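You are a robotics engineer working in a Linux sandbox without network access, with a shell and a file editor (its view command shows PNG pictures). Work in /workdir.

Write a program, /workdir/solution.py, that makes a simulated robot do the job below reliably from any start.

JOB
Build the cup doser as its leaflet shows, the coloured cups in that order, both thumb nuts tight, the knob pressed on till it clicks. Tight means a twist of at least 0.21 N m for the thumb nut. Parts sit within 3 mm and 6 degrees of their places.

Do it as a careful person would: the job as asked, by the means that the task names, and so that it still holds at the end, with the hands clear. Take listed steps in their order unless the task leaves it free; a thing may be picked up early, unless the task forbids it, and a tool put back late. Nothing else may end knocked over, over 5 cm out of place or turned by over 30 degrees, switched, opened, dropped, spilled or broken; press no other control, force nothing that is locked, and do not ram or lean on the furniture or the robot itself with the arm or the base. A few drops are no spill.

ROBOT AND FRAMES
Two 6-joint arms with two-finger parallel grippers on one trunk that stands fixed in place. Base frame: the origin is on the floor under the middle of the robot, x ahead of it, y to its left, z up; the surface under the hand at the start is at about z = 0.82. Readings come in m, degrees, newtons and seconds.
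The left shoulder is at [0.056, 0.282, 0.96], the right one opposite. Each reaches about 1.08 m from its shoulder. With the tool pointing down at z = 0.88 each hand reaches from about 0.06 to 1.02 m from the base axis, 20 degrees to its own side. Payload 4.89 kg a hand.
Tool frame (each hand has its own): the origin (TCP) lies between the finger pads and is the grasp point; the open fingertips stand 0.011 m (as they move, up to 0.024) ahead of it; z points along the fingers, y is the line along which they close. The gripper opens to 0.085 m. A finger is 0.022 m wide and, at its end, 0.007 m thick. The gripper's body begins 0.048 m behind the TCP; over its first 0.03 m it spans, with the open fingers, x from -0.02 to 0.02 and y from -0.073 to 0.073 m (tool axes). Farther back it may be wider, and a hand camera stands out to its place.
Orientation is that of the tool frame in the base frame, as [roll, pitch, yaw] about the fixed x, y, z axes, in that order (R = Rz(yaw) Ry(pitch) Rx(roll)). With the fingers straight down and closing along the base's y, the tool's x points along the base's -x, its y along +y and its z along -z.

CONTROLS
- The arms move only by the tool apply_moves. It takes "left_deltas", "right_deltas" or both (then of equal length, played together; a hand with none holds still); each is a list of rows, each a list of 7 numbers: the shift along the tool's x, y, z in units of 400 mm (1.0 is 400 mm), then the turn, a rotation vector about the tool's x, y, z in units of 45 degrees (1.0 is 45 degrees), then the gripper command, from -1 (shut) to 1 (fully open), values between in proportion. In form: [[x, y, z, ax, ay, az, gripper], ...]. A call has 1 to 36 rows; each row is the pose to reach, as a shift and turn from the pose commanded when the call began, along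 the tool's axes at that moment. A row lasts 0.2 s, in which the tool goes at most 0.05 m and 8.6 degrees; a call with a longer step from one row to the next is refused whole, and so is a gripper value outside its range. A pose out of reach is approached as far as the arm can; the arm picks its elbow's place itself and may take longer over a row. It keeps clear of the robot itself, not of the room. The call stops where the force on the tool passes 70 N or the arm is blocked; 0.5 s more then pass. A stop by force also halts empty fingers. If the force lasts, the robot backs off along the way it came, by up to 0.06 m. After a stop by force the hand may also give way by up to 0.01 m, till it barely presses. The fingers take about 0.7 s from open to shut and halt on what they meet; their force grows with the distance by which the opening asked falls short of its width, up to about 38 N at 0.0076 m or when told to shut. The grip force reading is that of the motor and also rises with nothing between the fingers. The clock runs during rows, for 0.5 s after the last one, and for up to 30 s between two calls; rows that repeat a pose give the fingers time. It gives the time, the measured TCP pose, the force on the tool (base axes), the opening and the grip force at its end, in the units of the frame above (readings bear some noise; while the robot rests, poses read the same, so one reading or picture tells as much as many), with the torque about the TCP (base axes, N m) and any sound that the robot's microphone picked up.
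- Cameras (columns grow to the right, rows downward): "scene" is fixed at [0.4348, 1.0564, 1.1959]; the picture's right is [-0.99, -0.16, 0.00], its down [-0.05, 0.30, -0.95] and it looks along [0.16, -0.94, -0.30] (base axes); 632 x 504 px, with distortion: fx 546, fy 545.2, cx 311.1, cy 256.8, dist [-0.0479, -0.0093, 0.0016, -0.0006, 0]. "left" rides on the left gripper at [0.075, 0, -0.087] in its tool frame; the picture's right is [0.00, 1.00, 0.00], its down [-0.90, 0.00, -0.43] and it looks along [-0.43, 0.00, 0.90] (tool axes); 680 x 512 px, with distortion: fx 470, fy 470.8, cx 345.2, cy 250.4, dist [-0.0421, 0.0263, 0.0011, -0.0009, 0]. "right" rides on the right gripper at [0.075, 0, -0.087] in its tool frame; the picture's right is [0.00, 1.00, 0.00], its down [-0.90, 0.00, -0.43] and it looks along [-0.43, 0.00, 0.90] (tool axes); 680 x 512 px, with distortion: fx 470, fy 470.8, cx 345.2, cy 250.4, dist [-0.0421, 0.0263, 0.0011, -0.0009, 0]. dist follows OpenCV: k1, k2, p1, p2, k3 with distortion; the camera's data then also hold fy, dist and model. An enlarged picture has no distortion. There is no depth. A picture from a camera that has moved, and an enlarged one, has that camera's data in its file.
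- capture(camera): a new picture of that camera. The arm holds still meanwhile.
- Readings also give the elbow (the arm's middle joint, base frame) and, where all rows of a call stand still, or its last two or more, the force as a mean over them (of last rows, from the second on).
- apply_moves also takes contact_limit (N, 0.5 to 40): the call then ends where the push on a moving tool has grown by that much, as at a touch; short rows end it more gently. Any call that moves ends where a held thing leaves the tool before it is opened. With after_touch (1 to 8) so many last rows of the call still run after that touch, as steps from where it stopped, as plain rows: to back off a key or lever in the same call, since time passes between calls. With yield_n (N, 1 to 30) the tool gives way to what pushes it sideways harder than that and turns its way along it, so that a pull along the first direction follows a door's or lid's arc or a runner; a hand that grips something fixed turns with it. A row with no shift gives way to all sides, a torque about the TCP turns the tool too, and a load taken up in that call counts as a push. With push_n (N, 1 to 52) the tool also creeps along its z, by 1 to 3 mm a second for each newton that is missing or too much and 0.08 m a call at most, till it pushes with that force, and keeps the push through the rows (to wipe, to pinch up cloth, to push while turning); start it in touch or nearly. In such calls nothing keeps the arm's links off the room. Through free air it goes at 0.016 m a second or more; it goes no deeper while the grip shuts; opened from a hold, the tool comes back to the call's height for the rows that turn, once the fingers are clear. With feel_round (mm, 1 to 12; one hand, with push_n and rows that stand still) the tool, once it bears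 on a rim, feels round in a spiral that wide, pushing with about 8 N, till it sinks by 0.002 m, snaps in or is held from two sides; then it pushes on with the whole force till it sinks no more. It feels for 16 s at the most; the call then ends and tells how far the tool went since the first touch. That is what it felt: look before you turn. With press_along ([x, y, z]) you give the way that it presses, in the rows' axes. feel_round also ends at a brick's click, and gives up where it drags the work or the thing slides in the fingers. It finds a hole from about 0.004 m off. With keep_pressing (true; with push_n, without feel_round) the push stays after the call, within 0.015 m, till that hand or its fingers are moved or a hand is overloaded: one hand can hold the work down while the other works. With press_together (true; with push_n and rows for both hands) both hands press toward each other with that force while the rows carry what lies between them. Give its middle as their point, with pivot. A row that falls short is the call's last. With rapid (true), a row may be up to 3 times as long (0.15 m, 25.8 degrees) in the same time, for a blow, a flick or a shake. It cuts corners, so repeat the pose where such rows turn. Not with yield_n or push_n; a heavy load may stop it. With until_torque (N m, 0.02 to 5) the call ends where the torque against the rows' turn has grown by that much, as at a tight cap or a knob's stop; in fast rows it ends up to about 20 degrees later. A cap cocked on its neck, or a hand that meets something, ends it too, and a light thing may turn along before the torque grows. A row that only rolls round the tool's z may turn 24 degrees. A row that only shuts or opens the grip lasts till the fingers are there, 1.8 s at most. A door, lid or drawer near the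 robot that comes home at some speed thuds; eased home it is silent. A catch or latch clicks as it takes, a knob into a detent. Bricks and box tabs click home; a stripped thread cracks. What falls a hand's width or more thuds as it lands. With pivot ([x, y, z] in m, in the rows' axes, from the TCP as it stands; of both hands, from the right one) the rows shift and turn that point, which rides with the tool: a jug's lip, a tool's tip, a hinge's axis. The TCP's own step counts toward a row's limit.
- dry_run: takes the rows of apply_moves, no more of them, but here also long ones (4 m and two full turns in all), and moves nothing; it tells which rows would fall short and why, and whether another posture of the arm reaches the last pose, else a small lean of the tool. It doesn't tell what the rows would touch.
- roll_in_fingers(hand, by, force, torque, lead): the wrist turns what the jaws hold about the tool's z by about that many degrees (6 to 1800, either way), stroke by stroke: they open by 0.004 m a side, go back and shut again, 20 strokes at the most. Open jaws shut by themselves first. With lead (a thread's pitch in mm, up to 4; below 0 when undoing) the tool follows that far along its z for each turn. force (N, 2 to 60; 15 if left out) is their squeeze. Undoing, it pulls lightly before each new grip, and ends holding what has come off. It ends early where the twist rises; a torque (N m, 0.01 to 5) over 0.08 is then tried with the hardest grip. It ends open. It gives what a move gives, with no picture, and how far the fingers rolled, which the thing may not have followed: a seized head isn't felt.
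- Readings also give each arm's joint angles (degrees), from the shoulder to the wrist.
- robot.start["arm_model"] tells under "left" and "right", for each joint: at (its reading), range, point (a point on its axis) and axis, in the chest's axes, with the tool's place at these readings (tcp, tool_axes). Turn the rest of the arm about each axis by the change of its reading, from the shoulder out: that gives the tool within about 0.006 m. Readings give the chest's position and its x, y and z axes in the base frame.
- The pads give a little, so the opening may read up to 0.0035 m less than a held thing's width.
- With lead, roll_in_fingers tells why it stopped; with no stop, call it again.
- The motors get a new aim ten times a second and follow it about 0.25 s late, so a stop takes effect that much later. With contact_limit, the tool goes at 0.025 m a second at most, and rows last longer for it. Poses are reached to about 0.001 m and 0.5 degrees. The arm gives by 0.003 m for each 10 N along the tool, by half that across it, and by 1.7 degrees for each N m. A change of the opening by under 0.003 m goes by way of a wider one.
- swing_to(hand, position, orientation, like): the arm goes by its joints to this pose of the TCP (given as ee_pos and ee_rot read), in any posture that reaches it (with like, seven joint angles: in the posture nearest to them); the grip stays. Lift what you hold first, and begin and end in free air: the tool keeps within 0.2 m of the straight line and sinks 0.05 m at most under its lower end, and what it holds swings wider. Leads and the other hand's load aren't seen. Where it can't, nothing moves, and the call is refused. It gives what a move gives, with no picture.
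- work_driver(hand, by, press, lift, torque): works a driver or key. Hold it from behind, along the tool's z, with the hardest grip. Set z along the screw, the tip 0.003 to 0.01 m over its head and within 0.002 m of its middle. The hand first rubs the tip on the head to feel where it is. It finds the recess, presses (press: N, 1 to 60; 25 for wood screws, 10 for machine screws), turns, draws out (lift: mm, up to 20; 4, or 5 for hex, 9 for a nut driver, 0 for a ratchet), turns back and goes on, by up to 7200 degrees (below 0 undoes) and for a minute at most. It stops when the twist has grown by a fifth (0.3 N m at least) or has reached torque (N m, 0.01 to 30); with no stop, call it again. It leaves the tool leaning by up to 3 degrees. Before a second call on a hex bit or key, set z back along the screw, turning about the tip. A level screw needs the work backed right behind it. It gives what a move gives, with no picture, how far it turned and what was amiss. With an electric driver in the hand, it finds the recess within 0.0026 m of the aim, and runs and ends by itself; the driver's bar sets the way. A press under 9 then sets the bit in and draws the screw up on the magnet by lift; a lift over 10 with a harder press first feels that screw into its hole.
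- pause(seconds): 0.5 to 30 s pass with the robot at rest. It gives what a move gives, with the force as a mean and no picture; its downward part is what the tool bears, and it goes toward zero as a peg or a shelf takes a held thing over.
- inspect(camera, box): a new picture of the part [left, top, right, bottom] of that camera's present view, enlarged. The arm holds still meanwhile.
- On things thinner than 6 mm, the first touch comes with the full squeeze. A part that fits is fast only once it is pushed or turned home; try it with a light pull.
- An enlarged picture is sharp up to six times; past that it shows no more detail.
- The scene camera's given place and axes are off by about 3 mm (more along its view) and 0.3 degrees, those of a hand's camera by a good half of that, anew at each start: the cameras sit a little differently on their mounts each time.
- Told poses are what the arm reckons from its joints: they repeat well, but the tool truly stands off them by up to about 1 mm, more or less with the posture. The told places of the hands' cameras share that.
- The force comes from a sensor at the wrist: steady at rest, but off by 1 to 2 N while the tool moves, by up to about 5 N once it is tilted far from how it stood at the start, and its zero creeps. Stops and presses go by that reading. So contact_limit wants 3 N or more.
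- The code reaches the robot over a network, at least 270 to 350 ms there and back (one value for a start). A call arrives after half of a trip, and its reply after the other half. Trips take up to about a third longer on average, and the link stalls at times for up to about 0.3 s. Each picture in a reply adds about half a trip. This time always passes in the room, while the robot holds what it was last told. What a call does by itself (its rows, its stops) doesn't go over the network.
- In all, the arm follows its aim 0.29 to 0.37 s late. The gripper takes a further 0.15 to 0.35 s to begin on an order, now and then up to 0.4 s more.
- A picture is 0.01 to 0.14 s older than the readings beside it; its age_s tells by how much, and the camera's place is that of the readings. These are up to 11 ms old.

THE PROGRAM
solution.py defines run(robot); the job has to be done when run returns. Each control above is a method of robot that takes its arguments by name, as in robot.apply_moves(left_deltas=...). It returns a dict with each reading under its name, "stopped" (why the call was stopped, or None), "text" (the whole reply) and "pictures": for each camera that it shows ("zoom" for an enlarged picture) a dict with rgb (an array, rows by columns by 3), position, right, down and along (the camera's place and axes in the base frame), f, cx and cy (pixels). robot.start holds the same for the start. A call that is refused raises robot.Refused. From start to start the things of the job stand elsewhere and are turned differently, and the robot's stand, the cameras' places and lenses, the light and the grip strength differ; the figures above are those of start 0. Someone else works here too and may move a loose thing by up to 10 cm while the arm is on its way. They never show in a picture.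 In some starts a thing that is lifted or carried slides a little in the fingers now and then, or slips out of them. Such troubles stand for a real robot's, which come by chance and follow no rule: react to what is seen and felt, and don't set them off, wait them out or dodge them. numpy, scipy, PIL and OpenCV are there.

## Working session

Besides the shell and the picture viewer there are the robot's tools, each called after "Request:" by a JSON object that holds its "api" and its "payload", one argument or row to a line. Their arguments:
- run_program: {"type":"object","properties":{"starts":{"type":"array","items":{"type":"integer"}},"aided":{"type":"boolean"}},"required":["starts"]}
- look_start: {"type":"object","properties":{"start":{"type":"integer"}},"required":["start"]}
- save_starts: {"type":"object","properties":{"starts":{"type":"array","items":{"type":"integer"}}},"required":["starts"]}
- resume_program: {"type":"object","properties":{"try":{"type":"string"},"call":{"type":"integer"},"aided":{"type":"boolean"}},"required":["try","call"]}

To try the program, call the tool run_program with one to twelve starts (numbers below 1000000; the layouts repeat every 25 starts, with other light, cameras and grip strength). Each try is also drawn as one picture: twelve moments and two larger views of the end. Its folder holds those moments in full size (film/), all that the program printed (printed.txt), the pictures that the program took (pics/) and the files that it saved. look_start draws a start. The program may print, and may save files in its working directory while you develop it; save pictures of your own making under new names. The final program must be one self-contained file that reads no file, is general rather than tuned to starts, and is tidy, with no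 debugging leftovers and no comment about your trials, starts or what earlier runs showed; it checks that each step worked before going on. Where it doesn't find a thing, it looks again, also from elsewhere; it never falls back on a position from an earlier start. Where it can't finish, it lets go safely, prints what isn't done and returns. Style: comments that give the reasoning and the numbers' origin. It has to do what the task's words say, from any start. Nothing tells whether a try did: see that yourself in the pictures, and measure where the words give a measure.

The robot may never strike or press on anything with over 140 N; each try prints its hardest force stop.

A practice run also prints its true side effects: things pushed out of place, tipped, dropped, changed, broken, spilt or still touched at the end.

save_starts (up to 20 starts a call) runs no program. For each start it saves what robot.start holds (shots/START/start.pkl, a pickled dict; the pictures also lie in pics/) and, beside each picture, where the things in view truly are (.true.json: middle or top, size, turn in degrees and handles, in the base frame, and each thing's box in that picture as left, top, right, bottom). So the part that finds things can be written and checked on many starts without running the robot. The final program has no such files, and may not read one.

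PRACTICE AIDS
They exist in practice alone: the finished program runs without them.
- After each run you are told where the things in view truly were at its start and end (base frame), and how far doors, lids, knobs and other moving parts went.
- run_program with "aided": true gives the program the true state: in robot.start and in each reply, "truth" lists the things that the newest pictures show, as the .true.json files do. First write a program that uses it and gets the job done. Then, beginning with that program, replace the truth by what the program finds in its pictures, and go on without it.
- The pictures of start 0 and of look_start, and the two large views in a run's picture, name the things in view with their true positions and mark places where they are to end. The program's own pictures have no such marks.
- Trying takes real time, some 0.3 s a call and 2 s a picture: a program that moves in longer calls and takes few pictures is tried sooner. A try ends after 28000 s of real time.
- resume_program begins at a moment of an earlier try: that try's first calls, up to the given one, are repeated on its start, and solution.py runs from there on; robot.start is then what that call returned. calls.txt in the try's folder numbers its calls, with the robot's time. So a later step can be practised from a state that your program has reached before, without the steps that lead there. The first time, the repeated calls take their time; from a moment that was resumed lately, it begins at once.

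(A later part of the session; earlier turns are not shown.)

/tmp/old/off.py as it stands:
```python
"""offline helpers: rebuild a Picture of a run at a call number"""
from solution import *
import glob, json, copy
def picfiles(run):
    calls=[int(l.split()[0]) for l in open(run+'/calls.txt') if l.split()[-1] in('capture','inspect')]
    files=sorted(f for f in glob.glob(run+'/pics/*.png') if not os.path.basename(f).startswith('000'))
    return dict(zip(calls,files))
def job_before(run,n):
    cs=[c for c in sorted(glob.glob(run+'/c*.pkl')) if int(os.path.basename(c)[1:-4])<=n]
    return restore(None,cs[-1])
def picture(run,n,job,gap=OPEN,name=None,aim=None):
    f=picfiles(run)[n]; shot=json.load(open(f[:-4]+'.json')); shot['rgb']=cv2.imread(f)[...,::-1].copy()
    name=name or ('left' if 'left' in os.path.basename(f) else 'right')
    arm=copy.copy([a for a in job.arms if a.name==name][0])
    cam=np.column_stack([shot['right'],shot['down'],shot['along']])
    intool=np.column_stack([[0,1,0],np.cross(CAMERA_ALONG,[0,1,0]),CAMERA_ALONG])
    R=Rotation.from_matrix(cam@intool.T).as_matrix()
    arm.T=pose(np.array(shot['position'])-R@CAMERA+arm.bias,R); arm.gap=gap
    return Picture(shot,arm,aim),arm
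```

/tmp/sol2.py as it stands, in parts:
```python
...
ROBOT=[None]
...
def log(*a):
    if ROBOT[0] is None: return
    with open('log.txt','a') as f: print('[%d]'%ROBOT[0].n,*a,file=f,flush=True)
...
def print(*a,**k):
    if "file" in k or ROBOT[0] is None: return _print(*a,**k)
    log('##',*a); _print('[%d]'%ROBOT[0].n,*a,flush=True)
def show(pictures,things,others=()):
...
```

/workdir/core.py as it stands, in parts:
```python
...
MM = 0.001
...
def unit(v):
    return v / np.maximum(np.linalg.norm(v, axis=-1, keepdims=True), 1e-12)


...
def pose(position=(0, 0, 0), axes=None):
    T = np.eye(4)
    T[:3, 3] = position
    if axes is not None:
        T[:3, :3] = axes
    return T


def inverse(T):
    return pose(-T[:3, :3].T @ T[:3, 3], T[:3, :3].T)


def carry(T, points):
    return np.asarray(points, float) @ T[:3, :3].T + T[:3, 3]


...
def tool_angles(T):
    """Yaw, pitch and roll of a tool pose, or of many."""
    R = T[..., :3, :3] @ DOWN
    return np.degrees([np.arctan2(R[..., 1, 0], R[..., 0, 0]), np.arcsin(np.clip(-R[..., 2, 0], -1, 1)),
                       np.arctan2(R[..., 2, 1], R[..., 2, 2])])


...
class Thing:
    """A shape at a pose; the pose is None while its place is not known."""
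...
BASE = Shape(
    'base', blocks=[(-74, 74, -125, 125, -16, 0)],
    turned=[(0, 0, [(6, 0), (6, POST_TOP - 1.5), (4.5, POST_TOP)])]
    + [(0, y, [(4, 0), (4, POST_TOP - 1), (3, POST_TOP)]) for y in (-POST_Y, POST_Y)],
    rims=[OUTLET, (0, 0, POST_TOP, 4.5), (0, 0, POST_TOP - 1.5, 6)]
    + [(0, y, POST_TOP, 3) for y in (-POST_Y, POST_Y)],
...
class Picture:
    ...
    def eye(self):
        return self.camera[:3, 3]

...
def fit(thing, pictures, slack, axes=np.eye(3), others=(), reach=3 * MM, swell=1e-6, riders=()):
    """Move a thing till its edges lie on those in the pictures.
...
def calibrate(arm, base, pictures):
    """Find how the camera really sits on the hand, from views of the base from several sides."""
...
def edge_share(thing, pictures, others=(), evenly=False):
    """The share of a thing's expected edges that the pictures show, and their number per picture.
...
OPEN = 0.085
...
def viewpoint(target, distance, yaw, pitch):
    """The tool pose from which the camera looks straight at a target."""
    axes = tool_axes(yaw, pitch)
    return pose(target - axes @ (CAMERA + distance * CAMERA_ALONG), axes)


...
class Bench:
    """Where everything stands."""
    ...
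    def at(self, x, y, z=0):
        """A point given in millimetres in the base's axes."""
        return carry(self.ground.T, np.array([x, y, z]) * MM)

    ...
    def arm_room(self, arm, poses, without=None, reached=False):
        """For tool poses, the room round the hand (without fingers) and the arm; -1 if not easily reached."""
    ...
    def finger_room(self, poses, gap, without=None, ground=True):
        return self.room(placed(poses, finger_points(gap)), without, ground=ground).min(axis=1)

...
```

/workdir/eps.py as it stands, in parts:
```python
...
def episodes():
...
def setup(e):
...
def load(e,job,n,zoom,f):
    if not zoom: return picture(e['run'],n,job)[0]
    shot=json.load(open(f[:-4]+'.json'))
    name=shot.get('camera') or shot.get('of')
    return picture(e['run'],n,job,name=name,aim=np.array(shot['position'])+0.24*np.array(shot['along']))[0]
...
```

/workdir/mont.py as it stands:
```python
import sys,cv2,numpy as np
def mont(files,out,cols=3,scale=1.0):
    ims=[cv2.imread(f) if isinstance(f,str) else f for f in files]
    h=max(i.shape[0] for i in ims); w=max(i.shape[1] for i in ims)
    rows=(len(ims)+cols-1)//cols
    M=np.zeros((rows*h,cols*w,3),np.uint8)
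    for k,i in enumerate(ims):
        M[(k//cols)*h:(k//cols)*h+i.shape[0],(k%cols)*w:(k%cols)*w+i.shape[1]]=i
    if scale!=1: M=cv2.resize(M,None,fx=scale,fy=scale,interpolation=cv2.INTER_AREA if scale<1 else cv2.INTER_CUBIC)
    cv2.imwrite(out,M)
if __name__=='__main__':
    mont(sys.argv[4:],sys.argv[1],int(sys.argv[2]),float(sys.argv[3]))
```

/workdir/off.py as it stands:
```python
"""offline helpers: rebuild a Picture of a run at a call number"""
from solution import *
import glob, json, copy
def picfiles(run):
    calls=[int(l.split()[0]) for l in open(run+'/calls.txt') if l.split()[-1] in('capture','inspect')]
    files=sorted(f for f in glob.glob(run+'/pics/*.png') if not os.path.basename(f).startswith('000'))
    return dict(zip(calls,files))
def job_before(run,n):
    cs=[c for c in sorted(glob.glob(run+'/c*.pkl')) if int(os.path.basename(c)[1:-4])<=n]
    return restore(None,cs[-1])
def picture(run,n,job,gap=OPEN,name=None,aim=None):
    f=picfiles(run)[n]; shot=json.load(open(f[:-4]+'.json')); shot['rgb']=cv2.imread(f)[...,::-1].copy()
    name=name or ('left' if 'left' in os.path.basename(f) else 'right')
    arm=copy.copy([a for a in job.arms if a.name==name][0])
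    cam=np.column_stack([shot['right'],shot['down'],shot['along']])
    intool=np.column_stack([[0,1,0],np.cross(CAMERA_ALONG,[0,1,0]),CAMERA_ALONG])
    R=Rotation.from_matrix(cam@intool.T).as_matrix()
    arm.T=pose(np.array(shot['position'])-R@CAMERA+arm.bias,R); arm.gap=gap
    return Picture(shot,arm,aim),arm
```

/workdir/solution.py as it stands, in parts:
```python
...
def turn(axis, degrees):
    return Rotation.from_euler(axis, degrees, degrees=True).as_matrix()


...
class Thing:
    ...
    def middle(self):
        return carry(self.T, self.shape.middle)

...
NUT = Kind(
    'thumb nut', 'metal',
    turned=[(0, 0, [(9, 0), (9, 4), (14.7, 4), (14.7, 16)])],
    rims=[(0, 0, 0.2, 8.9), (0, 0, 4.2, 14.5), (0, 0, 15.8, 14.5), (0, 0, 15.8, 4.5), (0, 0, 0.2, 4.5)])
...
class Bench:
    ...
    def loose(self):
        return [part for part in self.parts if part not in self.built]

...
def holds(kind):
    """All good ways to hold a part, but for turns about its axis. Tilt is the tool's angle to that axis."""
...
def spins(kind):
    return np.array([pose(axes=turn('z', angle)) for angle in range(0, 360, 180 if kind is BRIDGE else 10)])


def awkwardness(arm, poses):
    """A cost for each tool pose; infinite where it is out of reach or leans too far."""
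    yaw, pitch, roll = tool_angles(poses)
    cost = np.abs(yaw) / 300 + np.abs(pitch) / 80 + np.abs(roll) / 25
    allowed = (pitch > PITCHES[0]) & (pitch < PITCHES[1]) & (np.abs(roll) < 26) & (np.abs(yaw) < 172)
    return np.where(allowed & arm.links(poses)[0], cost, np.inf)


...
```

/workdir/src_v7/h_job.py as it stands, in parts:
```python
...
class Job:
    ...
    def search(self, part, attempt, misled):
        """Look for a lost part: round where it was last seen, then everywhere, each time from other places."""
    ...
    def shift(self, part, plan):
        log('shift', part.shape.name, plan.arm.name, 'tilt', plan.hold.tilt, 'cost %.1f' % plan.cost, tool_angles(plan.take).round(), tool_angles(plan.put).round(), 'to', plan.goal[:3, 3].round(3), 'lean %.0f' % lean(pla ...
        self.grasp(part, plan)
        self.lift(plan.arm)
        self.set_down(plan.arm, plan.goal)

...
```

View /tmp/m.png

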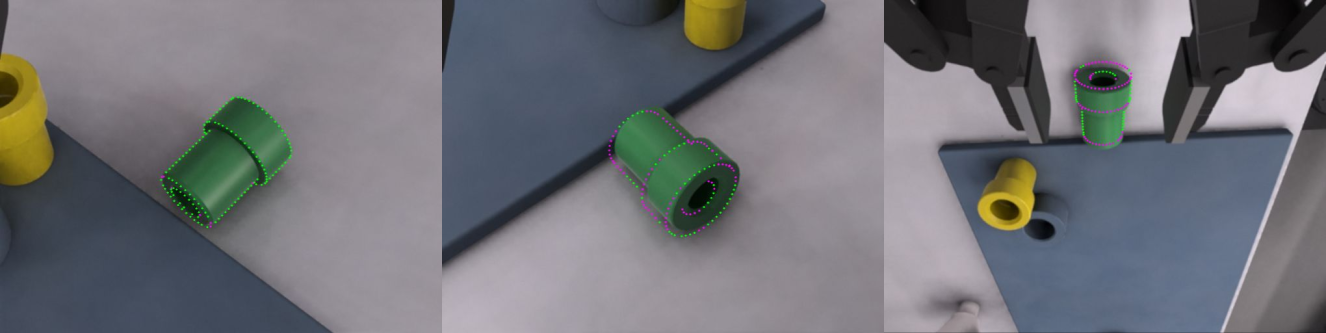

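```bash
cd /workdir && grep "tuned\|close\|hover\|plan\|shift" runs/034_start201/log.txt | head -24 | cut -c1-140; python3 - <<'EOF'
from off import *
for f in sorted(glob.glob('runs/03[14]_*/')):
    st=pickle.load(open(sorted(glob.glob(f+'c*.pkl'))[0],'rb'))
    print(f[5:],st['base'][:3,3].round(4),*[((a['mount'][:3,3]/MM).round(1),Rotation.from_matrix(a['mount'][:3,:3]).as_rotvec(degrees=True).round(2)) for a in st['arms']],(st['arms'][1]['bias']/MM).round(1))
EOF
```

```text
[11] tuned 0.67 [0.7197 0.1898 0.8482]
[28] tuned 0.61 [0.7207 0.1877 0.8436]
[43] close collar score 0.89 lean 1 [0.9088 0.322  0.8316]
[43] plan left tilt 0 cost 5.4 [-1. -0.  1.] [ 0. -0.  0.]
[45] hover share 0.87 [ 0.1 -0.5  0.1]
[63] close wheel score 0.88 lean 0 [0.7959 0.4149 0.8482]
[63] plan left tilt 0 cost 2.7 [ 0. -0.  0.] [ 0. -0.  0.]
[65] hover share 0.93 [ 0.1 -0.2 -0.2]
[83] close red cup score 0.87 lean 1 [ 0.8988 -0.1513  0.8427]
[83] plan right tilt -20 cost 7.2 [ -1. -21.  -0.] [  0. -20.   0.]
[86] hover share 0.84 [ 0.1  0.2 -0.3]
[104] close green cup score 0.55 lean 1 [ 0.6445 -0.1728  0.8527]
[104] plan right tilt -10 cost 4.7 [ -2. -10.  -1.] [ 50. -10.   0.]
[106] hover share 0.76 [ 0.6 -0.4 -0.1]
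[124] close yellow cup score 0.58 lean 1 [ 0.7865 -0.1148  0.8525]
[124] plan right tilt -10 cost 5.0 [ -2. -10.  -1.] [  0. -10.   0.]
[126] hover share 0.89 [ 0.7 -0.2 -0. ]
[144] close red cup score 0.59 lean 1 [ 0.8779 -0.2534  0.8433]
[144] plan right tilt 0 cost 4.6 [-16.  -1.  -1.] [-1. -0.  0.]
[146] hover share 0.84 [ 0.2 -0.5 -0.1]
[164] close green cup score 0.59 lean 82 [ 0.7609 -0.2646  0.8361]
[164] plan right tilt -20 cost 8.1 [-93.  62.   0.] [ 20. -20.   0.]
[167] hover share 0.30 [-0.8  1.1 -0.1]
[172] close green cup score 0.61 lean 82 [ 0.7612 -0.2648  0.8359]
031_start150/ [0.6196 0.1906 0.8476] (array([-1.2,  0.8,  1.1]), array([ 0.07,  0.07, -0.16])) (array([-1.3, -0.9, -0.9]), array([ 0.17, -0.04, -0.02])) [1.  0.8 2.9]
031_start153/ [0.6692 0.0901 0.8479] (array([-1. ,  0.9,  0.3]), array([0.11, 0.08, 0.1 ])) (array([-0.5, -0.2,  1.4]), array([ 0.05,  0.06, -0.12])) [0.2 1.  0.4]
031_start154/ [ 0.6707 -0.0088  0.8469] (array([ 1.9,  0.3, -1.5]), array([ 0.11,  0.05, -0.05])) (array([ 1.2, -0.5, -0.1]), array([ 0.06, -0.17,  0.08])) [1.5 0.7 0.9]
031_start157/ [0.6191 0.0908 0.847 ] (array([ 0.7,  1.7, -3. ]), array([ 0.13,  0.01, -0.15])) (array([-1.1,  1.7, -1.9]), array([-0.07, -0.09,  0.11])) [0.2 0.8 0.8]
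031_start159/ [0.719  0.1406 0.8468] (array([ 0.8, -0.1, -7.3]), array([0.05, 0.12, 0.13])) (array([-1.2, -1.2, -4. ]), array([ 0.18,  0.08, -0.17])) [-0.3  1.5  0.4]
031_start160/ [0.6708 0.14   0.8472] (array([0.2, 0.4, 2.4]), array([ 0.13,  0.03, -0.11])) (array([-0.6, -0.7, -1.8]), array([ 0.11,  0.12, -0.11])) [ 0.8 -0.1  1.4]
031_start162/ [0.5709 0.0899 0.8477] (array([ 1. ,  2.4, -1. ]), array([ 0.11, -0.26, -0.08])) (array([ 0. ,  2. , -1.1]), array([ 0.08, -0.01, -0.09])) [ 0.5 -0.5  1.8]
031_start166/ [0.5693 0.1405 0.8485] (array([-0.4,  3.1,  2.1]), array([-0.03, -0.11, -0.06])) (array([-1.6,  0.2, -2. ]), array([ 0.15, -0.11, -0.12])) [0.1 2.3 3.1]
031_start168/ [0.719  0.0901 0.8487] (array([ 0.6,  3.5, -3.2]), array([ 0.07, -0.11,  0.06])) (array([0.6, 0.1, 0.9]), array([ 0.08, -0.15,  0.16])) [-0.7  0.8  3.7]
031_start170/ [0.7219 0.1404 0.8473] (array([ 1.5, -1.4, -0.9]), array([0.01, 0.06, 0.1 ])) (array([-0.6,  0.5,  0.2]), array([ 0.03, -0.14, -0.02])) [ 2.  -0.1  1.6]
031_start171/ [ 0.7189 -0.0093  0.848 ] (array([ 1.2,  1.3, -2.2]), array([0.22, 0.02, 0.15])) (array([2.5, 0.1, 2.6]), array([ 0.08, -0.04,  0.03])) [-0.4  1.3  0.5]
031_start173/ [0.5706 0.1399 0.8473] (array([ 0.1, -0.4,  1.1]), array([ 0.14, -0.08,  0.16])) (array([-0.8,  1.1, -0.9]), array([ 0.07, -0.03, -0.04])) [ 0.5 -0.9  1.1]
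034_start201/ [0.7197 0.1898 0.8482] (array([-0.5,  0.3, -1.3]), array([ 0.05,  0.01, -0.07])) (array([0.6, 0.4, 0.4]), array([-0.09,  0.01,  0.  ])) [-1.   2.1  4.6]
034_start202/ [0.6195 0.0889 0.8476] (array([-1.8, -0.8, -0.7]), array([ 0.14,  0.02, -0.18])) (array([ 0.1, -0.1,  0.1]), array([ 0.2 , -0.17,  0.07])) [-0.4 -1.8  2.6]
034_start205/ [0.6697 0.0895 0.8475] (array([-0.3,  1. ,  3.4]), array([-0.01, -0.15, -0.  ])) (array([-1.7,  0.9, -0.8]), array([ 0.06,  0.06, -0.07])) [-0.6 -0.6  1.3]
034_start206/ [0.7196 0.0896 0.8472] (array([ 0.5, -0.9, -1. ]), array([ 0.07,  0.22, -0.06])) (array([ 0.7, -0. , -3.5]), array([-0.09,  0.07, -0.09])) [-1.1 -0.2  0.9]
034_start208/ [0.6695 0.039  0.8467] (array([ 1.4,  0.6, -3.2]), array([-0.08, -0.08,  0.1 ])) (array([ 0.2,  1.4, -1. ]), array([ 0.29,  0.2 , -0.02])) [ 0.3 -1.5  0.6]
034_start211/ [0.6708 0.04   0.8482] (array([-1.9, -0.3,  3.9]), array([ 0.1 , -0.04,  0.15])) (array([ 1.1, -0.1, -1. ]), array([-0.09, -0.01, -0.25])) [ 1.6 -0.4  1.3]
034_start213/ [0.6197 0.1894 0.8467] (array([ 1.2,  0.1, -2.2]), array([ 0.13, -0.02,  0.02])) (array([-0. , -0. ,  1.6]), array([-0.07, -0.03, -0.15])) [ 0.7 -0.5  0.3]
034_start214/ [0.669  0.1881 0.846 ] (array([ 1. ,  0.4, -1.4]), array([0.12, 0.03, 0.16])) (array([0.4, 0.6, 0.9]), array([ 0.15,  0.05, -0.07])) [-1.8 -0.9  1.2]
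034_start215/ [0.669  0.09   0.8472] (array([-0.4, -0.4,  2.2]), array([-0.14,  0.12, -0.24])) (array([ 0.7, -0.3,  1.2]), array([-0.  ,  0.04, -0.13])) [-1.1  1.1  0.2]
034_start217/ [0.6703 0.0903 0.848 ] (array([-1.1,  1.8, -0.2]), array([ 0.05,  0.05, -0.17])) (array([ 0.5,  0.7, -0.2]), array([ 0.01, -0.08,  0.08])) [-0.6  1.   0.8]
034_start219/ [0.6698 0.1396 0.8471] (array([-0.3,  0.5, -2.8]), array([ 0.15, -0.02, -0.12])) (array([0.1, 0.5, 0.9]), array([-0.07,  0.1 ,  0.13])) [-0.7 -0.4  1.5]
034_start222/ [0.7186 0.0392 0.8478] (array([-0.4,  2.4, -1.7]), array([ 0.09, -0.07, -0.02])) (array([-0.3,  1.5,  0.5]), array([ 0.13, -0.06,  0.02])) [-2.1 -0.1  1.2]
```

```bash
cd /workdir && python3 - <<'EOF'
import re,glob,numpy as np
rows=[]
for f in sorted(glob.glob('runs/0{}*/log.txt'.format(''))):
    if f[5:8] not in('018','027','031','034'): continue
    L=open(f).read().splitlines(); last=None; plan=None
    for l in L:
        m=re.match(r'\[(\d+)\] close (.*) score (\S+) lean (\d+)',l)
        if m: last=(m[2],float(m[3]),int(m[4]))
        m=re.search(r'(plan|shift.*?) (left|right) tilt (\S+) cost \S+ (\[.*?\])',l)
        if m: plan=(m[2],m[4])
        m=re.match(r'\[(\d+)\] hover share (\S+) (.*)',l)
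        if m and float(m[2])<0.55 and '201' not in f: print(f[5:17],m[1],last,plan,m[2],m[3])
EOF
```

```text
018_start61/ 225 ('yellow cup', 0.87, 0) ('right', '[ 5. -0. -0.]') 0.05 [-0.5  0.5 -0. ]
018_start63/ 49 ('collar', 0.94, 24) ('left', '[ 1.  4. -0.]') 0.07 [ 1.8 -0.3  0. ]
018_start63/ 293 ('thumb nut', 0.69, 48) ('right', '[ 0. 18. -0.]') 0.54 [-0.3  0.  -0. ]
027_start103 132 ('yellow cup', 0.9, 0) ('right', '[ 2. -0. -0.]') 0.06 [-0.8  0.2 -0. ]
027_start110 49 ('collar', 0.82, 1) ('left', '[54. -1. -0.]') 0.02 [0.3 0.2 0. ]
027_start124 350 ('thumb nut', 0.87, 14) ('right', '[ 65. -12.   7.]') 0.05 [-0.3 -1.4 -0. ]
031_start153 71 ('wheel', 0.91, 0) ('left', '[ 0.  0. -0.]') 0.06 [-0.1 -0.8  0. ]
031_start153 423 ('thumb nut', 0.6, 91) ('right', '[-60.  -1.   0.]') 0.54 [ 0.1  0.1 -0. ]
031_start159 431 ('thumb nut', 0.75, 91) ('right', '[-108.   41.   -0.]') 0.51 [-0.1 -1.9 -0. ]
031_start160 129 ('green cup', 0.88, 1) ('left', '[-0. -0.  1.]') 0.03 [ 0.4 -0.6  0. ]
031_start160 490 ('thumb nut', 0.6, 91) ('right', '[-76.  -1.  -0.]') 0.38 [-0.  -0.1  0. ]
034_start208 170 ('yellow cup', 0.7, 83) ('left', '[ 77. -13.  -0.]') 0.54 [-0.   0.1  0.1]
034_start213 128 ('yellow cup', 0.91, 0) ('right', '[ 5. -0. -0.]') 0.10 [-0.2 -1.3 -0. ]
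```

```bash
cd /workdir && grep -h tuned runs/0{18,27,31,34}*/log.txt | awk '{print $3}' | sort -n | tr '\n' ' '; echo; cat > tc.py <<'EOF'
from off import *
import sys
run=sys.argv[1]; pf=picfiles(run); L=open(run+'/log.txt').read()
import re
tn=[int(x) for x in re.findall(r'\[(\d+)\] tuned',L)]
job=job_before(run,50); b=job.bench
for ai,n in enumerate(tn):
    ns=[k for k in pf if k<=n][-4:]
    arm=job.arms[ai]; m0,bias=arm.mount.copy(),arm.bias.copy(); arm.bias=np.zeros(3); arm.mount=np.eye(4)
    pics=[picture(run,k,job)[0] for k in ns]
    for p in pics: p.arm=arm
    print(arm.name,[tool_angles(p.tool).round().tolist() for p in pics])
    base=Thing(BASE,b.base.T)
    for it in range(3):
        calibrate(arm,base,pics)
        print(' ',it,'%.2f'%edge_share(base,pics)[0],['%.2f'%edge_share(base,[p])[0] for p in pics],base.T[:3,3].round(4),(arm.mount[:3,3]/MM).round(1),Rotation.from_matrix(arm.mount[:3,:3]).as_rotvec(degrees=True).round(2))
    for p in pics:
        t=fit(Thing(BASE,base.T),[p],(3,3,3,.05,.05,1),reach=3*MM); print('    alone',((t.T[:3,3]-base.T[:3,3])/MM).round(1),'%.2f'%edge_share(t,[p])[0])
    if ai==1:
        ROBOT[0]=type('R',(),dict(n=1)); cwd=os.getcwd(); os.chdir('/tmp/w')
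        for i,p in enumerate(pics): ROBOT[0].n=i; show([p],[base])
        os.chdir(cwd); ROBOT[0]=None
    arm.mount,arm.bias=m0,bias
EOF
python3 tc.py runs/034_start201; python3 mont.py /tmp/m.png 2 1 /tmp/w/o00[0-3].jpg
```

```text
0.61 0.64 0.65 0.65 0.65 0.66 0.66 0.66 0.66 0.66 0.66 0.67 0.67 0.67 0.67 0.67 0.67 0.67 0.67 0.67 0.67 0.67 0.68 0.68 0.68 0.68 0.68 0.68 0.68 0.68 0.68 0.68 0.68 0.68 0.68 0.68 0.69 0.69 0.69 0.69 0.69 0.69 0.69 0.69 0.69 0.69 0.69 0.70 0.70 0.70 0.70 0.70 0.70 0.70 0.70 0.70 0.70 0.70 0.70 0.71 0.71 0.71 0.71 0.71 0.71 0.71 0.71 0.71 0.71 0.71 0.71 0.71 0.71 0.72 0.72 0.72 0.72 0.72 0.72 0.72 0.72 0.72 0.72 0.73 0.73 0.73 0.73 0.73 0.73 0.73 0.74 0.74 0.74 0.74 0.74 0.75 
left [[-0.0, 10.0, -0.0], [-80.0, 0.0, -0.0], [-0.0, -15.0, -0.0], [80.0, 0.0, 0.0]]
  0 0.66 ['0.70', '0.69', '0.56', '0.71'] [0.7197 0.1898 0.8483] [-0.5  0.1 -1.4] [ 0.02  0.   -0.06]
  1 0.66 ['0.70', '0.69', '0.53', '0.71'] [0.7197 0.1898 0.8485] [-0.5  0.1 -1.6] [ 0.    0.02 -0.09]
  2 0.66 ['0.70', '0.69', '0.53', '0.71'] [0.7197 0.1898 0.8485] [-0.6  0.1 -1.6] [-0.    0.03 -0.09]
    alone [-0.1 -0.1  0.3] 0.69
    alone [ 0. -0.  0.] 0.69
    alone [-0.2  0.   0.1] 0.57
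    alone [ 0.   0.1 -0.1] 0.71
right [[90.0, 14.0, -0.0], [90.0, 14.0, -0.0], [40.0, 0.0, -0.0], [1.0, -15.0, 0.0]]
  0 0.61 ['0.00', '0.00', '0.67', '0.55'] [0.7207 0.1877 0.8436] [0.6 0.4 0.5] [-0.09  0.01  0.  ]
  1 0.64 ['0.00', '0.00', '0.66', '0.61'] [0.7206 0.1881 0.8433] [0.8 0.8 0.8] [-0.02  0.05 -0.03]
  2 0.64 ['0.00', '0.00', '0.65', '0.63'] [0.7206 0.1882 0.8432] [0.8 1.  0.9] [ 0.04  0.08 -0.07]
    alone [0. 0. 0.] 0.00
    alone [0. 0. 0.] 0.00
    alone [-0.   0.   0.2] 0.66
    alone [-0.2 -0.  -0. ] 0.66
```

View /tmp/m.png

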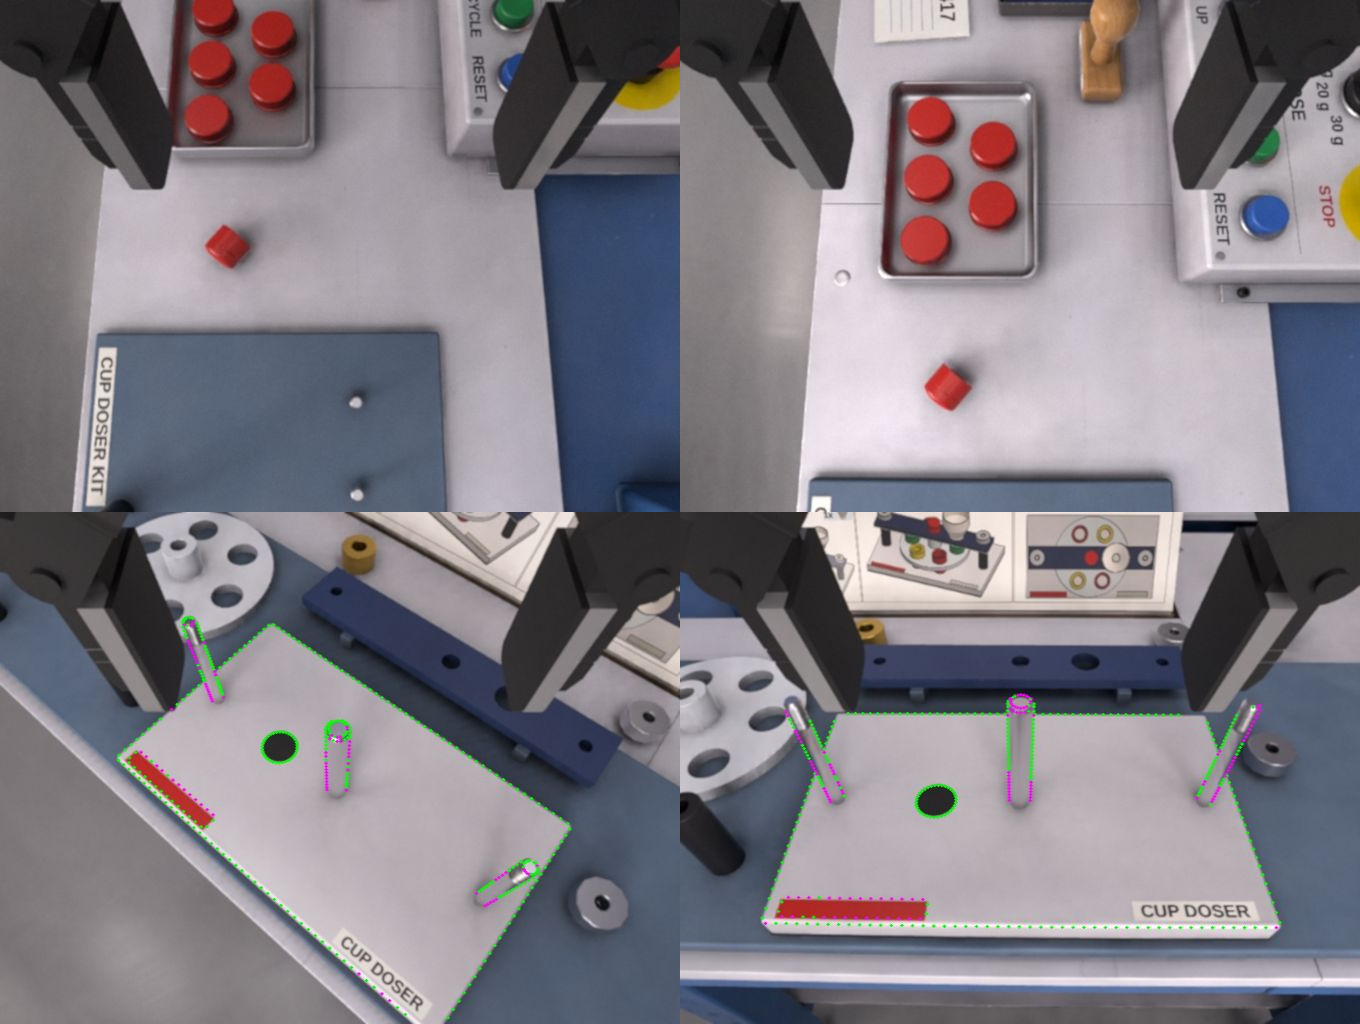

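```bash
cd /workdir && cat > tv.py <<'EOF'
from off import *
job=job_before('runs/034_start201',50)
def ok(b,arm,poses): return np.minimum(b.arm_room(arm,poses),b.finger_room(poses,OPEN))>0.015
def first(b,arm,target,ds,yaws,ps):
    L=[(d,y,p) for d in ds for y in yaws for p in ps]
    g=ok(b,arm,np.array([viewpoint(target,*a) for a in L]))
    return L[g.argmax()] if g.any() else None
if __name__=='__main__':
  for x in (0.57,0.62,0.67,0.72,0.75):
    for y in (-0.01,0.09,0.14,0.19):
        b=Bench(Thing(BASE,pose([x,y,0.847]))); o='%.2f %5.2f'%(x,y)
        for arm in job.arms:
            o+='  %s '%arm.name[0]+str([(r and r[1]) for r in (first(b,arm,b.at(0,0,20),[d],[yaw*arm.side,yaw*arm.side/2],[p]) for yaw,p,d in ((0, 10, 0.3), (-80, 0, 0.27), (0, -15, 0.25), (80, 0, 0.27)))])
        print(o)
  b=Bench(Thing(BASE,pose([.72,.19,0.847]))); arm=job.arms[1]
  for off in (0,0.05):
   for d in (0.3,0.27,0.22,0.18):
    t=b.at(0,0,20)+off*unit((arm.shoulder-b.at(0,0))*[1,1,0])
    print(off,d,{yaw:[p for p in (-25,-12,0,12,25,37) if ok(b,arm,viewpoint(t,d,yaw,p)[None])[0]] for yaw in (-110,-80,-40,0,40,80,110,140)})
EOF
python3 tv.py
```

```text
0.57 -0.01  l [0, -80, 0, 80]  r [0, 80, 0, -80]
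0.57  0.09  l [0, -80, 0, 80]  r [0, 80, 0, -80]
0.57  0.14  l [0, -80, 0, 80]  r [0, 80, 0, -80]
0.57  0.19  l [0, -80, 0, 80]  r [0, 80, 0, -80]
0.62 -0.01  l [0, -80, 0, 80]  r [0, 80, 0, -80]
0.62  0.09  l [0, -80, 0, 80]  r [0, 80, 0, -80]
0.62  0.14  l [0, -80, 0, 80]  r [0, 80, 0, -80]
0.62  0.19  l [0, -80, 0, 80]  r [None, 80, 0, -80]
0.67 -0.01  l [0, -80, 0, 80]  r [0, 80, 0, -80]
0.67  0.09  l [0, -80, 0, 80]  r [0, 80, 0, -80]
0.67  0.14  l [0, -80, 0, 80]  r [None, 80, 0, -80]
0.67  0.19  l [0, -80, 0, 80]  r [None, 80, 0, None]
0.72 -0.01  l [0, -80, 0, 80]  r [0, 80, 0, -80]
0.72  0.09  l [0, -80, 0, 80]  r [None, 80, 0, -80]
0.72  0.14  l [0, -80, 0, 80]  r [None, 80, 0, None]
0.72  0.19  l [0, -80, 0, 80]  r [None, 40.0, 0, None]
0.75 -0.01  l [0, -80, 0, 80]  r [0, 80, 0, -80]
0.75  0.09  l [0, -80, 0, 80]  r [None, 80, 0, -40.0]
0.75  0.14  l [0, -80, 0, 80]  r [None, 80, 0, None]
0.75  0.19  l [0, -80, 0, 80]  r [None, None, 0, None]
0 0.3 {-110: [25, 37], -80: [25, 37], -40: [], 0: [-25, -12], 40: [-25, -12, 0], 80: [-25, -12], 110: [-25, -12], 140: []}
0 0.27 {-110: [12, 25, 37], -80: [25, 37], -40: [], 0: [-25, -12], 40: [-25, -12, 0], 80: [-25, -12], 110: [-25, -12], 140: []}
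0 0.22 {-110: [12, 25, 37], -80: [12, 25, 37], -40: [], 0: [-25, -12], 40: [-25, -12], 80: [-25, -12], 110: [-25, -12], 140: []}
0 0.18 {-110: [12, 25, 37], -80: [12, 25, 37], -40: [-25], 0: [-25, -12], 40: [-25, -12], 80: [-25, -12], 110: [-25, -12], 140: [25, 37]}
0.05 0.3 {-110: [12, 25, 37], -80: [12, 25, 37], -40: [-25, -12, 0], 0: [-25, -12, 0], 40: [-25, -12, 0], 80: [-25, -12, 0], 110: [-25, -12, 0], 140: [12, 25, 37]}
0.05 0.27 {-110: [12, 25, 37], -80: [12, 25, 37], -40: [-25, -12, 0, 12], 0: [-25, -12, 0], 40: [-25, -12, 0], 80: [-25, -12, 0], 110: [-25, -12, 0], 140: [0, 12, 25, 37]}
0.05 0.22 {-110: [0, 12, 25, 37], -80: [0, 12, 25, 37], -40: [-25, -12, 0, 12, 25], 0: [-25, -12, 0], 40: [-25, -12, 0], 80: [-25, -12, 0], 110: [-25, -12, 0, 12], 140: [-12, 0, 12, 25, 37]}
0.05 0.18 {-110: [0, 12], -80: [12, 25, 37], -40: [-25], 0: [-25, -12, 0], 40: [-25, -12, 0], 80: [-12, 0], 110: [-25, -12], 140: [37]}
```

```bash
cd /workdir && python3 - <<'EOF'
from eps import *
rows=[]
for k,e in enumerate(episodes()):
    try: job,part,t=setup(e)
    except Exception as x: print(k,'skip',x); continue
    b=job.bench
    if t is None: rows.append((e['name'],e['drop'],None,None,e['run'][5:])); continue
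    c=carry(inverse(b.base.T),t['centre'])/MM
    rows.append((e['name'],e['drop'],c,t['tilt'],e['run'][5:]))
import collections
print(len(rows))
for n,d,c,t,r in rows:
    if c is None or c[2]<-100: print('FLOOR?' ,n,d,None if c is None else c.round(),r)
ok=[(n,d,c,t) for n,d,c,t,r in rows if c is not None]
for lo,hi in ((0,90),(90,110),(110,130),(130,150),(150,300)):
    s=[(n,d,c,t) for n,d,c,t in ok if lo<=d[2]<hi and n not in('wheel','bridge')]
    trav=[np.hypot(*(c[:2]-d[:2])) for n,d,c,t in s if c[2]>-100]
    print(lo,hi,len(s),'floor',sum(c[2]<-100 for n,d,c,t in s),'tipped',sum(20<t<160 for n,d,c,t in s),'travel',np.percentile(trav,[50,75,90]).round() if trav else None)
for lo,hi in ((-200,-30),(-30,0),(0,40),(40,100),(100,300)):
    s=[(n,d,c,t) for n,d,c,t in ok if lo<=d[0]<hi and n not in('wheel','bridge')]
    print('x',lo,hi,len(s),'floor',sum(c[2]<-100 for n,d,c,t in s))
s=[(n,d,c,t) for n,d,c,t in ok if n not in('wheel','bridge')]
for name,test in (('over doser',lambda d:abs(d[0])<90 and abs(d[1])<140),('elsewhere',lambda d:not(abs(d[0])<90 and abs(d[1])<140))):
    q=[x for x in s if test(x[1])]; print(name,len(q),'floor',sum(x[2][2]<-100 for x in q))
EOF
```

```text
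188
FLOOR? thumb nut [-17.   4. 159.] [-455. -185. -794.] 028_start125
FLOOR? feed throat [-14. -89. 210.] [-130. -404. -827.] 028_start136
FLOOR? spacer [-163.  426.  280.] [  20.  267. -837.] 031_start154
FLOOR? thumb nut [ -0. 105. 127.] [-507.  300. -840.] 034_start205
FLOOR? yellow cup [-37.  21. 162.] [ 228. -113. -827.] 034_start206
FLOOR? thumb nut [ -39. -167.  160.] [-564. -398. -840.] 034_start211
FLOOR? knob [-66. 213. 142.] [-199.  435. -836.] 034_start213
0 90 4 floor 0 tipped 1 travel [ 7. 10. 10.]
90 110 9 floor 0 tipped 1 travel [ 5. 11. 67.]
110 130 53 floor 1 tipped 16 travel [15. 44. 84.]
130 150 16 floor 1 tipped 6 travel [ 6. 36. 84.]
150 300 62 floor 5 tipped 30 travel [17. 40. 57.]
x -200 -30 19 floor 4
x -30 0 38 floor 2
x 0 40 39 floor 1
x 40 100 25 floor 0
x 100 300 23 floor 0
over doser 62 floor 4
elsewhere 82 floor 3
```

```bash
cd /workdir && R=runs/034_start217; sed -n '/DROP thumb/,$p' $R/log.txt | grep -v "stock.* 0\.[012]" | cut -c1-150 | head -40; ls $R/o39* $R/o4[0-9]*; sed -n '/DROP bridge/,/===== thumb/p' runs/034_start215/log.txt | cut -c1-170 | head -50
```

```text
[387] DROP thumb nut 14 [ 55. -46. 117.]
[388] TRUTH {'name': 'thumb nut', 'centre': [0.643, -0.369, 0.828], 'yaw': 119.0, 'tilt': 0, 'foot_top_z': [0.82, 0.836]}
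[388] TRUTH {'name': 'thumb nut', 'centre': [0.76, 0.029, 0.846], 'yaw': 149.0, 'tilt': 133, 'foot_top_z': [0.826, 0.866]}
[388] ## Trying again: the thumb nut slipped out of the fingers
[395] stock thumb nut 0.45 [ 0.906 -0.036  0.836] 60
[399] close thumb nut score 0.76 lean 132 [0.7598 0.0288 0.8489]
[442] close thumb nut score 0.76 lean 132 [0.76   0.0288 0.8485]
[442] ## Stopped: there is no room to grip the thumb nut ['thumb nut', 'thumb nut', 'knob', 'feed throat']
[442] ===== stopped t=1157 cpu=280
[444] end t=1176 cpu=280 rss=374
runs/034_start217/o399a.jpg
runs/034_start217/o399b.jpg
runs/034_start217/o442a.jpg
runs/034_start217/o442b.jpg
[312] DROP bridge 8 [  9.  -1. 120.]
[313] TRUTH {'name': 'blue bridge', 'centre': [0.759, 0.074, 0.849], 'yaw': -97.0, 'tilt': 175, 'foot_top_z': [0.842, 0.856]}
[313] ## Trying again: the bridge slipped out of the fingers
[318] close bridge score 0.11 lean 1 [0.6701 0.0898 0.9022]
[324] stock bridge 0.79 [0.758 0.075 0.85 ] 4
[328] close bridge score 0.83 lean 5 [0.7582 0.0742 0.8499]
[328] plan right tilt 0 cost 6.8 [83.  0.  5.] [90. -0.  0.]
[331] hover share 0.73 [-0.2  0.4  0.1]
[334] grip gap 42.2 of 42.0 miss [-0.1  0.   0.3] [ 0.4 -0.7  0.8] 27.7
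[337] slid? 0.20
[337] in hand share 0.20 [  2.2  -0.1 -11.6] [ 0.  -9.8  0. ]
[337] ## Trying again: the bridge is not seen in the fingers
[340] slid? 0.27
[340] in hand share 0.27 [ -1.1  -0.8 -13.8] [ -0.  -14.3   0.1]
[341] down touch [-0.6 -0.6  2.4] [ 0.9 -0.7  0.3]
[347] close bridge score 0.68 lean 5 [0.7587 0.078  0.85  ]
[347] plan right tilt 0 cost 7.9 [83.  1.  5.] [90. -0.  0.]
[349] hover share 0.75 [ 0.1  0.2 -0. ]
[352] grip gap 42.2 of 42.0 miss [ 0.1  0.2 -0.3] [-0.4  0.2  0.2] 27.7
[355] slid? 0.18
[355] in hand share 0.18 [  2.   -0.2 -11.1] [  0.  -10.7  -0. ]
[355] ## Trying again: the bridge is not seen in the fingers
[358] slid? 0.45
[358] in hand share 0.45 [ 2.  -1.8 10.9] [ 0.1 11.4  0.4]
[360] down touch [ 1.2 -0.4  4. ] [ 0.3 -0.4 -0.3]
[366] close bridge score 0.67 lean 4 [0.7605 0.0813 0.8499]
[366] plan left tilt 0 cost 7.5 [81.  1.  4.] [90. -0.  0.]
[369] hover share 0.93 [ 0.6 -0.   0.1]
[372] grip gap 42.2 of 42.0 miss [ 0.4  0.1 -0.3] [-0.4  0.7  0. ] 28.1
[375] in hand share 0.94 [-0.5  0.3 -0.2] [ 0.1  0.2 -0.3]
[375] base [-0.12  0.09 -0.92] 0.44 59
[379] lowered touch [ 0.   0.  21.5] [-0.5  1.3 -2.8] 
[380] STOP stopped in row 3 (left hand): it sank and bears again, or is held from two sides; the commanded pose is now the measured one
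[380] felt the left tool went since the first touch: [-0.0014, 0.0008, -0.0064] | stopped in row 3 (left hand): it sank and bears again, or is held from two sides; the co
[381] lowered touch [-1.2 -0.2  3.3] [-0.4  0.8 -0.2] 
[382] check bridge share 0.90 [-1.4  0.2  0. ] lean 0.1
[385] check bridge share 0.89 [-1.2  0.4  0.3] lean 0.4
[385] ===== thumb nut t=963 cpu=189
```

```bash
cd /workdir && R=runs/034_start217; python3 mont.py /tmp/m.png 2 0.8 $R/o399a.jpg $R/o399b.jpg; cat > t217.py <<'EOF'
from off import *
import solution
run='runs/034_start217'; job=job_before(run,442); b=job.bench
nut=[p for p in b.loose() if p.shape is NUT and p.T is not None and abs(p.middle[0]-.76)<.01][0]
print(carry(inverse(b.base.T),nut.middle)/MM,nut.T[:3,2])
T=nut.T; level=pose(axes=turn('z',np.degrees(np.arctan2(T[2,1],T[2,0]))))
res=[]
for arm in job.arms:
  for h in holds(NUT):
    P=T@level@spins(NUT)@h.tool; a=awkwardness(arm,P); i=np.flatnonzero(np.isfinite(a))
    if len(i):
        for extra in (7*MM,5*MM):
            r=np.minimum(b.finger_room(P[i],h.width+extra,nut),b.arm_room(arm,P[i],nut)-3*MM); j=r.argmax()
            res.append((round(r[j]/MM,1),arm.name,h.tilt,round(h.width/MM),round(h.cost,1),extra,tool_angles(P[i[j]]).round()))
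res.sort(key=lambda r:-r[0]); print(*res[:10],sep='\n')
EOF
python3 t217.py
```

```text
[ 89.54356193 -61.79029848   0.47570308] [-0.13920588 -0.72465368 -0.67490649]
(np.float64(-0.3), 'left', -130, 29, np.float64(2.5), 0.007, array([-94.,   3.,  -7.]))
(np.float64(-0.3), 'left', 130, 29, np.float64(2.5), 0.007, array([86., -3.,  7.]))
(np.float64(-0.3), 'right', -130, 29, np.float64(2.5), 0.007, array([-94.,   3.,  -7.]))
(np.float64(-0.3), 'right', 130, 29, np.float64(2.5), 0.007, array([86., -3.,  7.]))
(np.float64(-0.4), 'left', -130, 29, np.float64(2.5), 0.005, array([-94.,   3.,  -7.]))
(np.float64(-0.4), 'left', 130, 29, np.float64(2.5), 0.005, array([86., -3.,  7.]))
(np.float64(-0.4), 'right', -130, 29, np.float64(2.5), 0.005, array([-94.,   3.,  -7.]))
(np.float64(-0.4), 'right', 130, 29, np.float64(2.5), 0.005, array([86., -3.,  7.]))
(np.float64(-0.7), 'right', -110, 29, np.float64(2.8), 0.005, array([-90.,  25., -24.]))
(np.float64(-0.7), 'right', 110, 29, np.float64(2.8), 0.005, array([ 90., -25.,  24.]))
```

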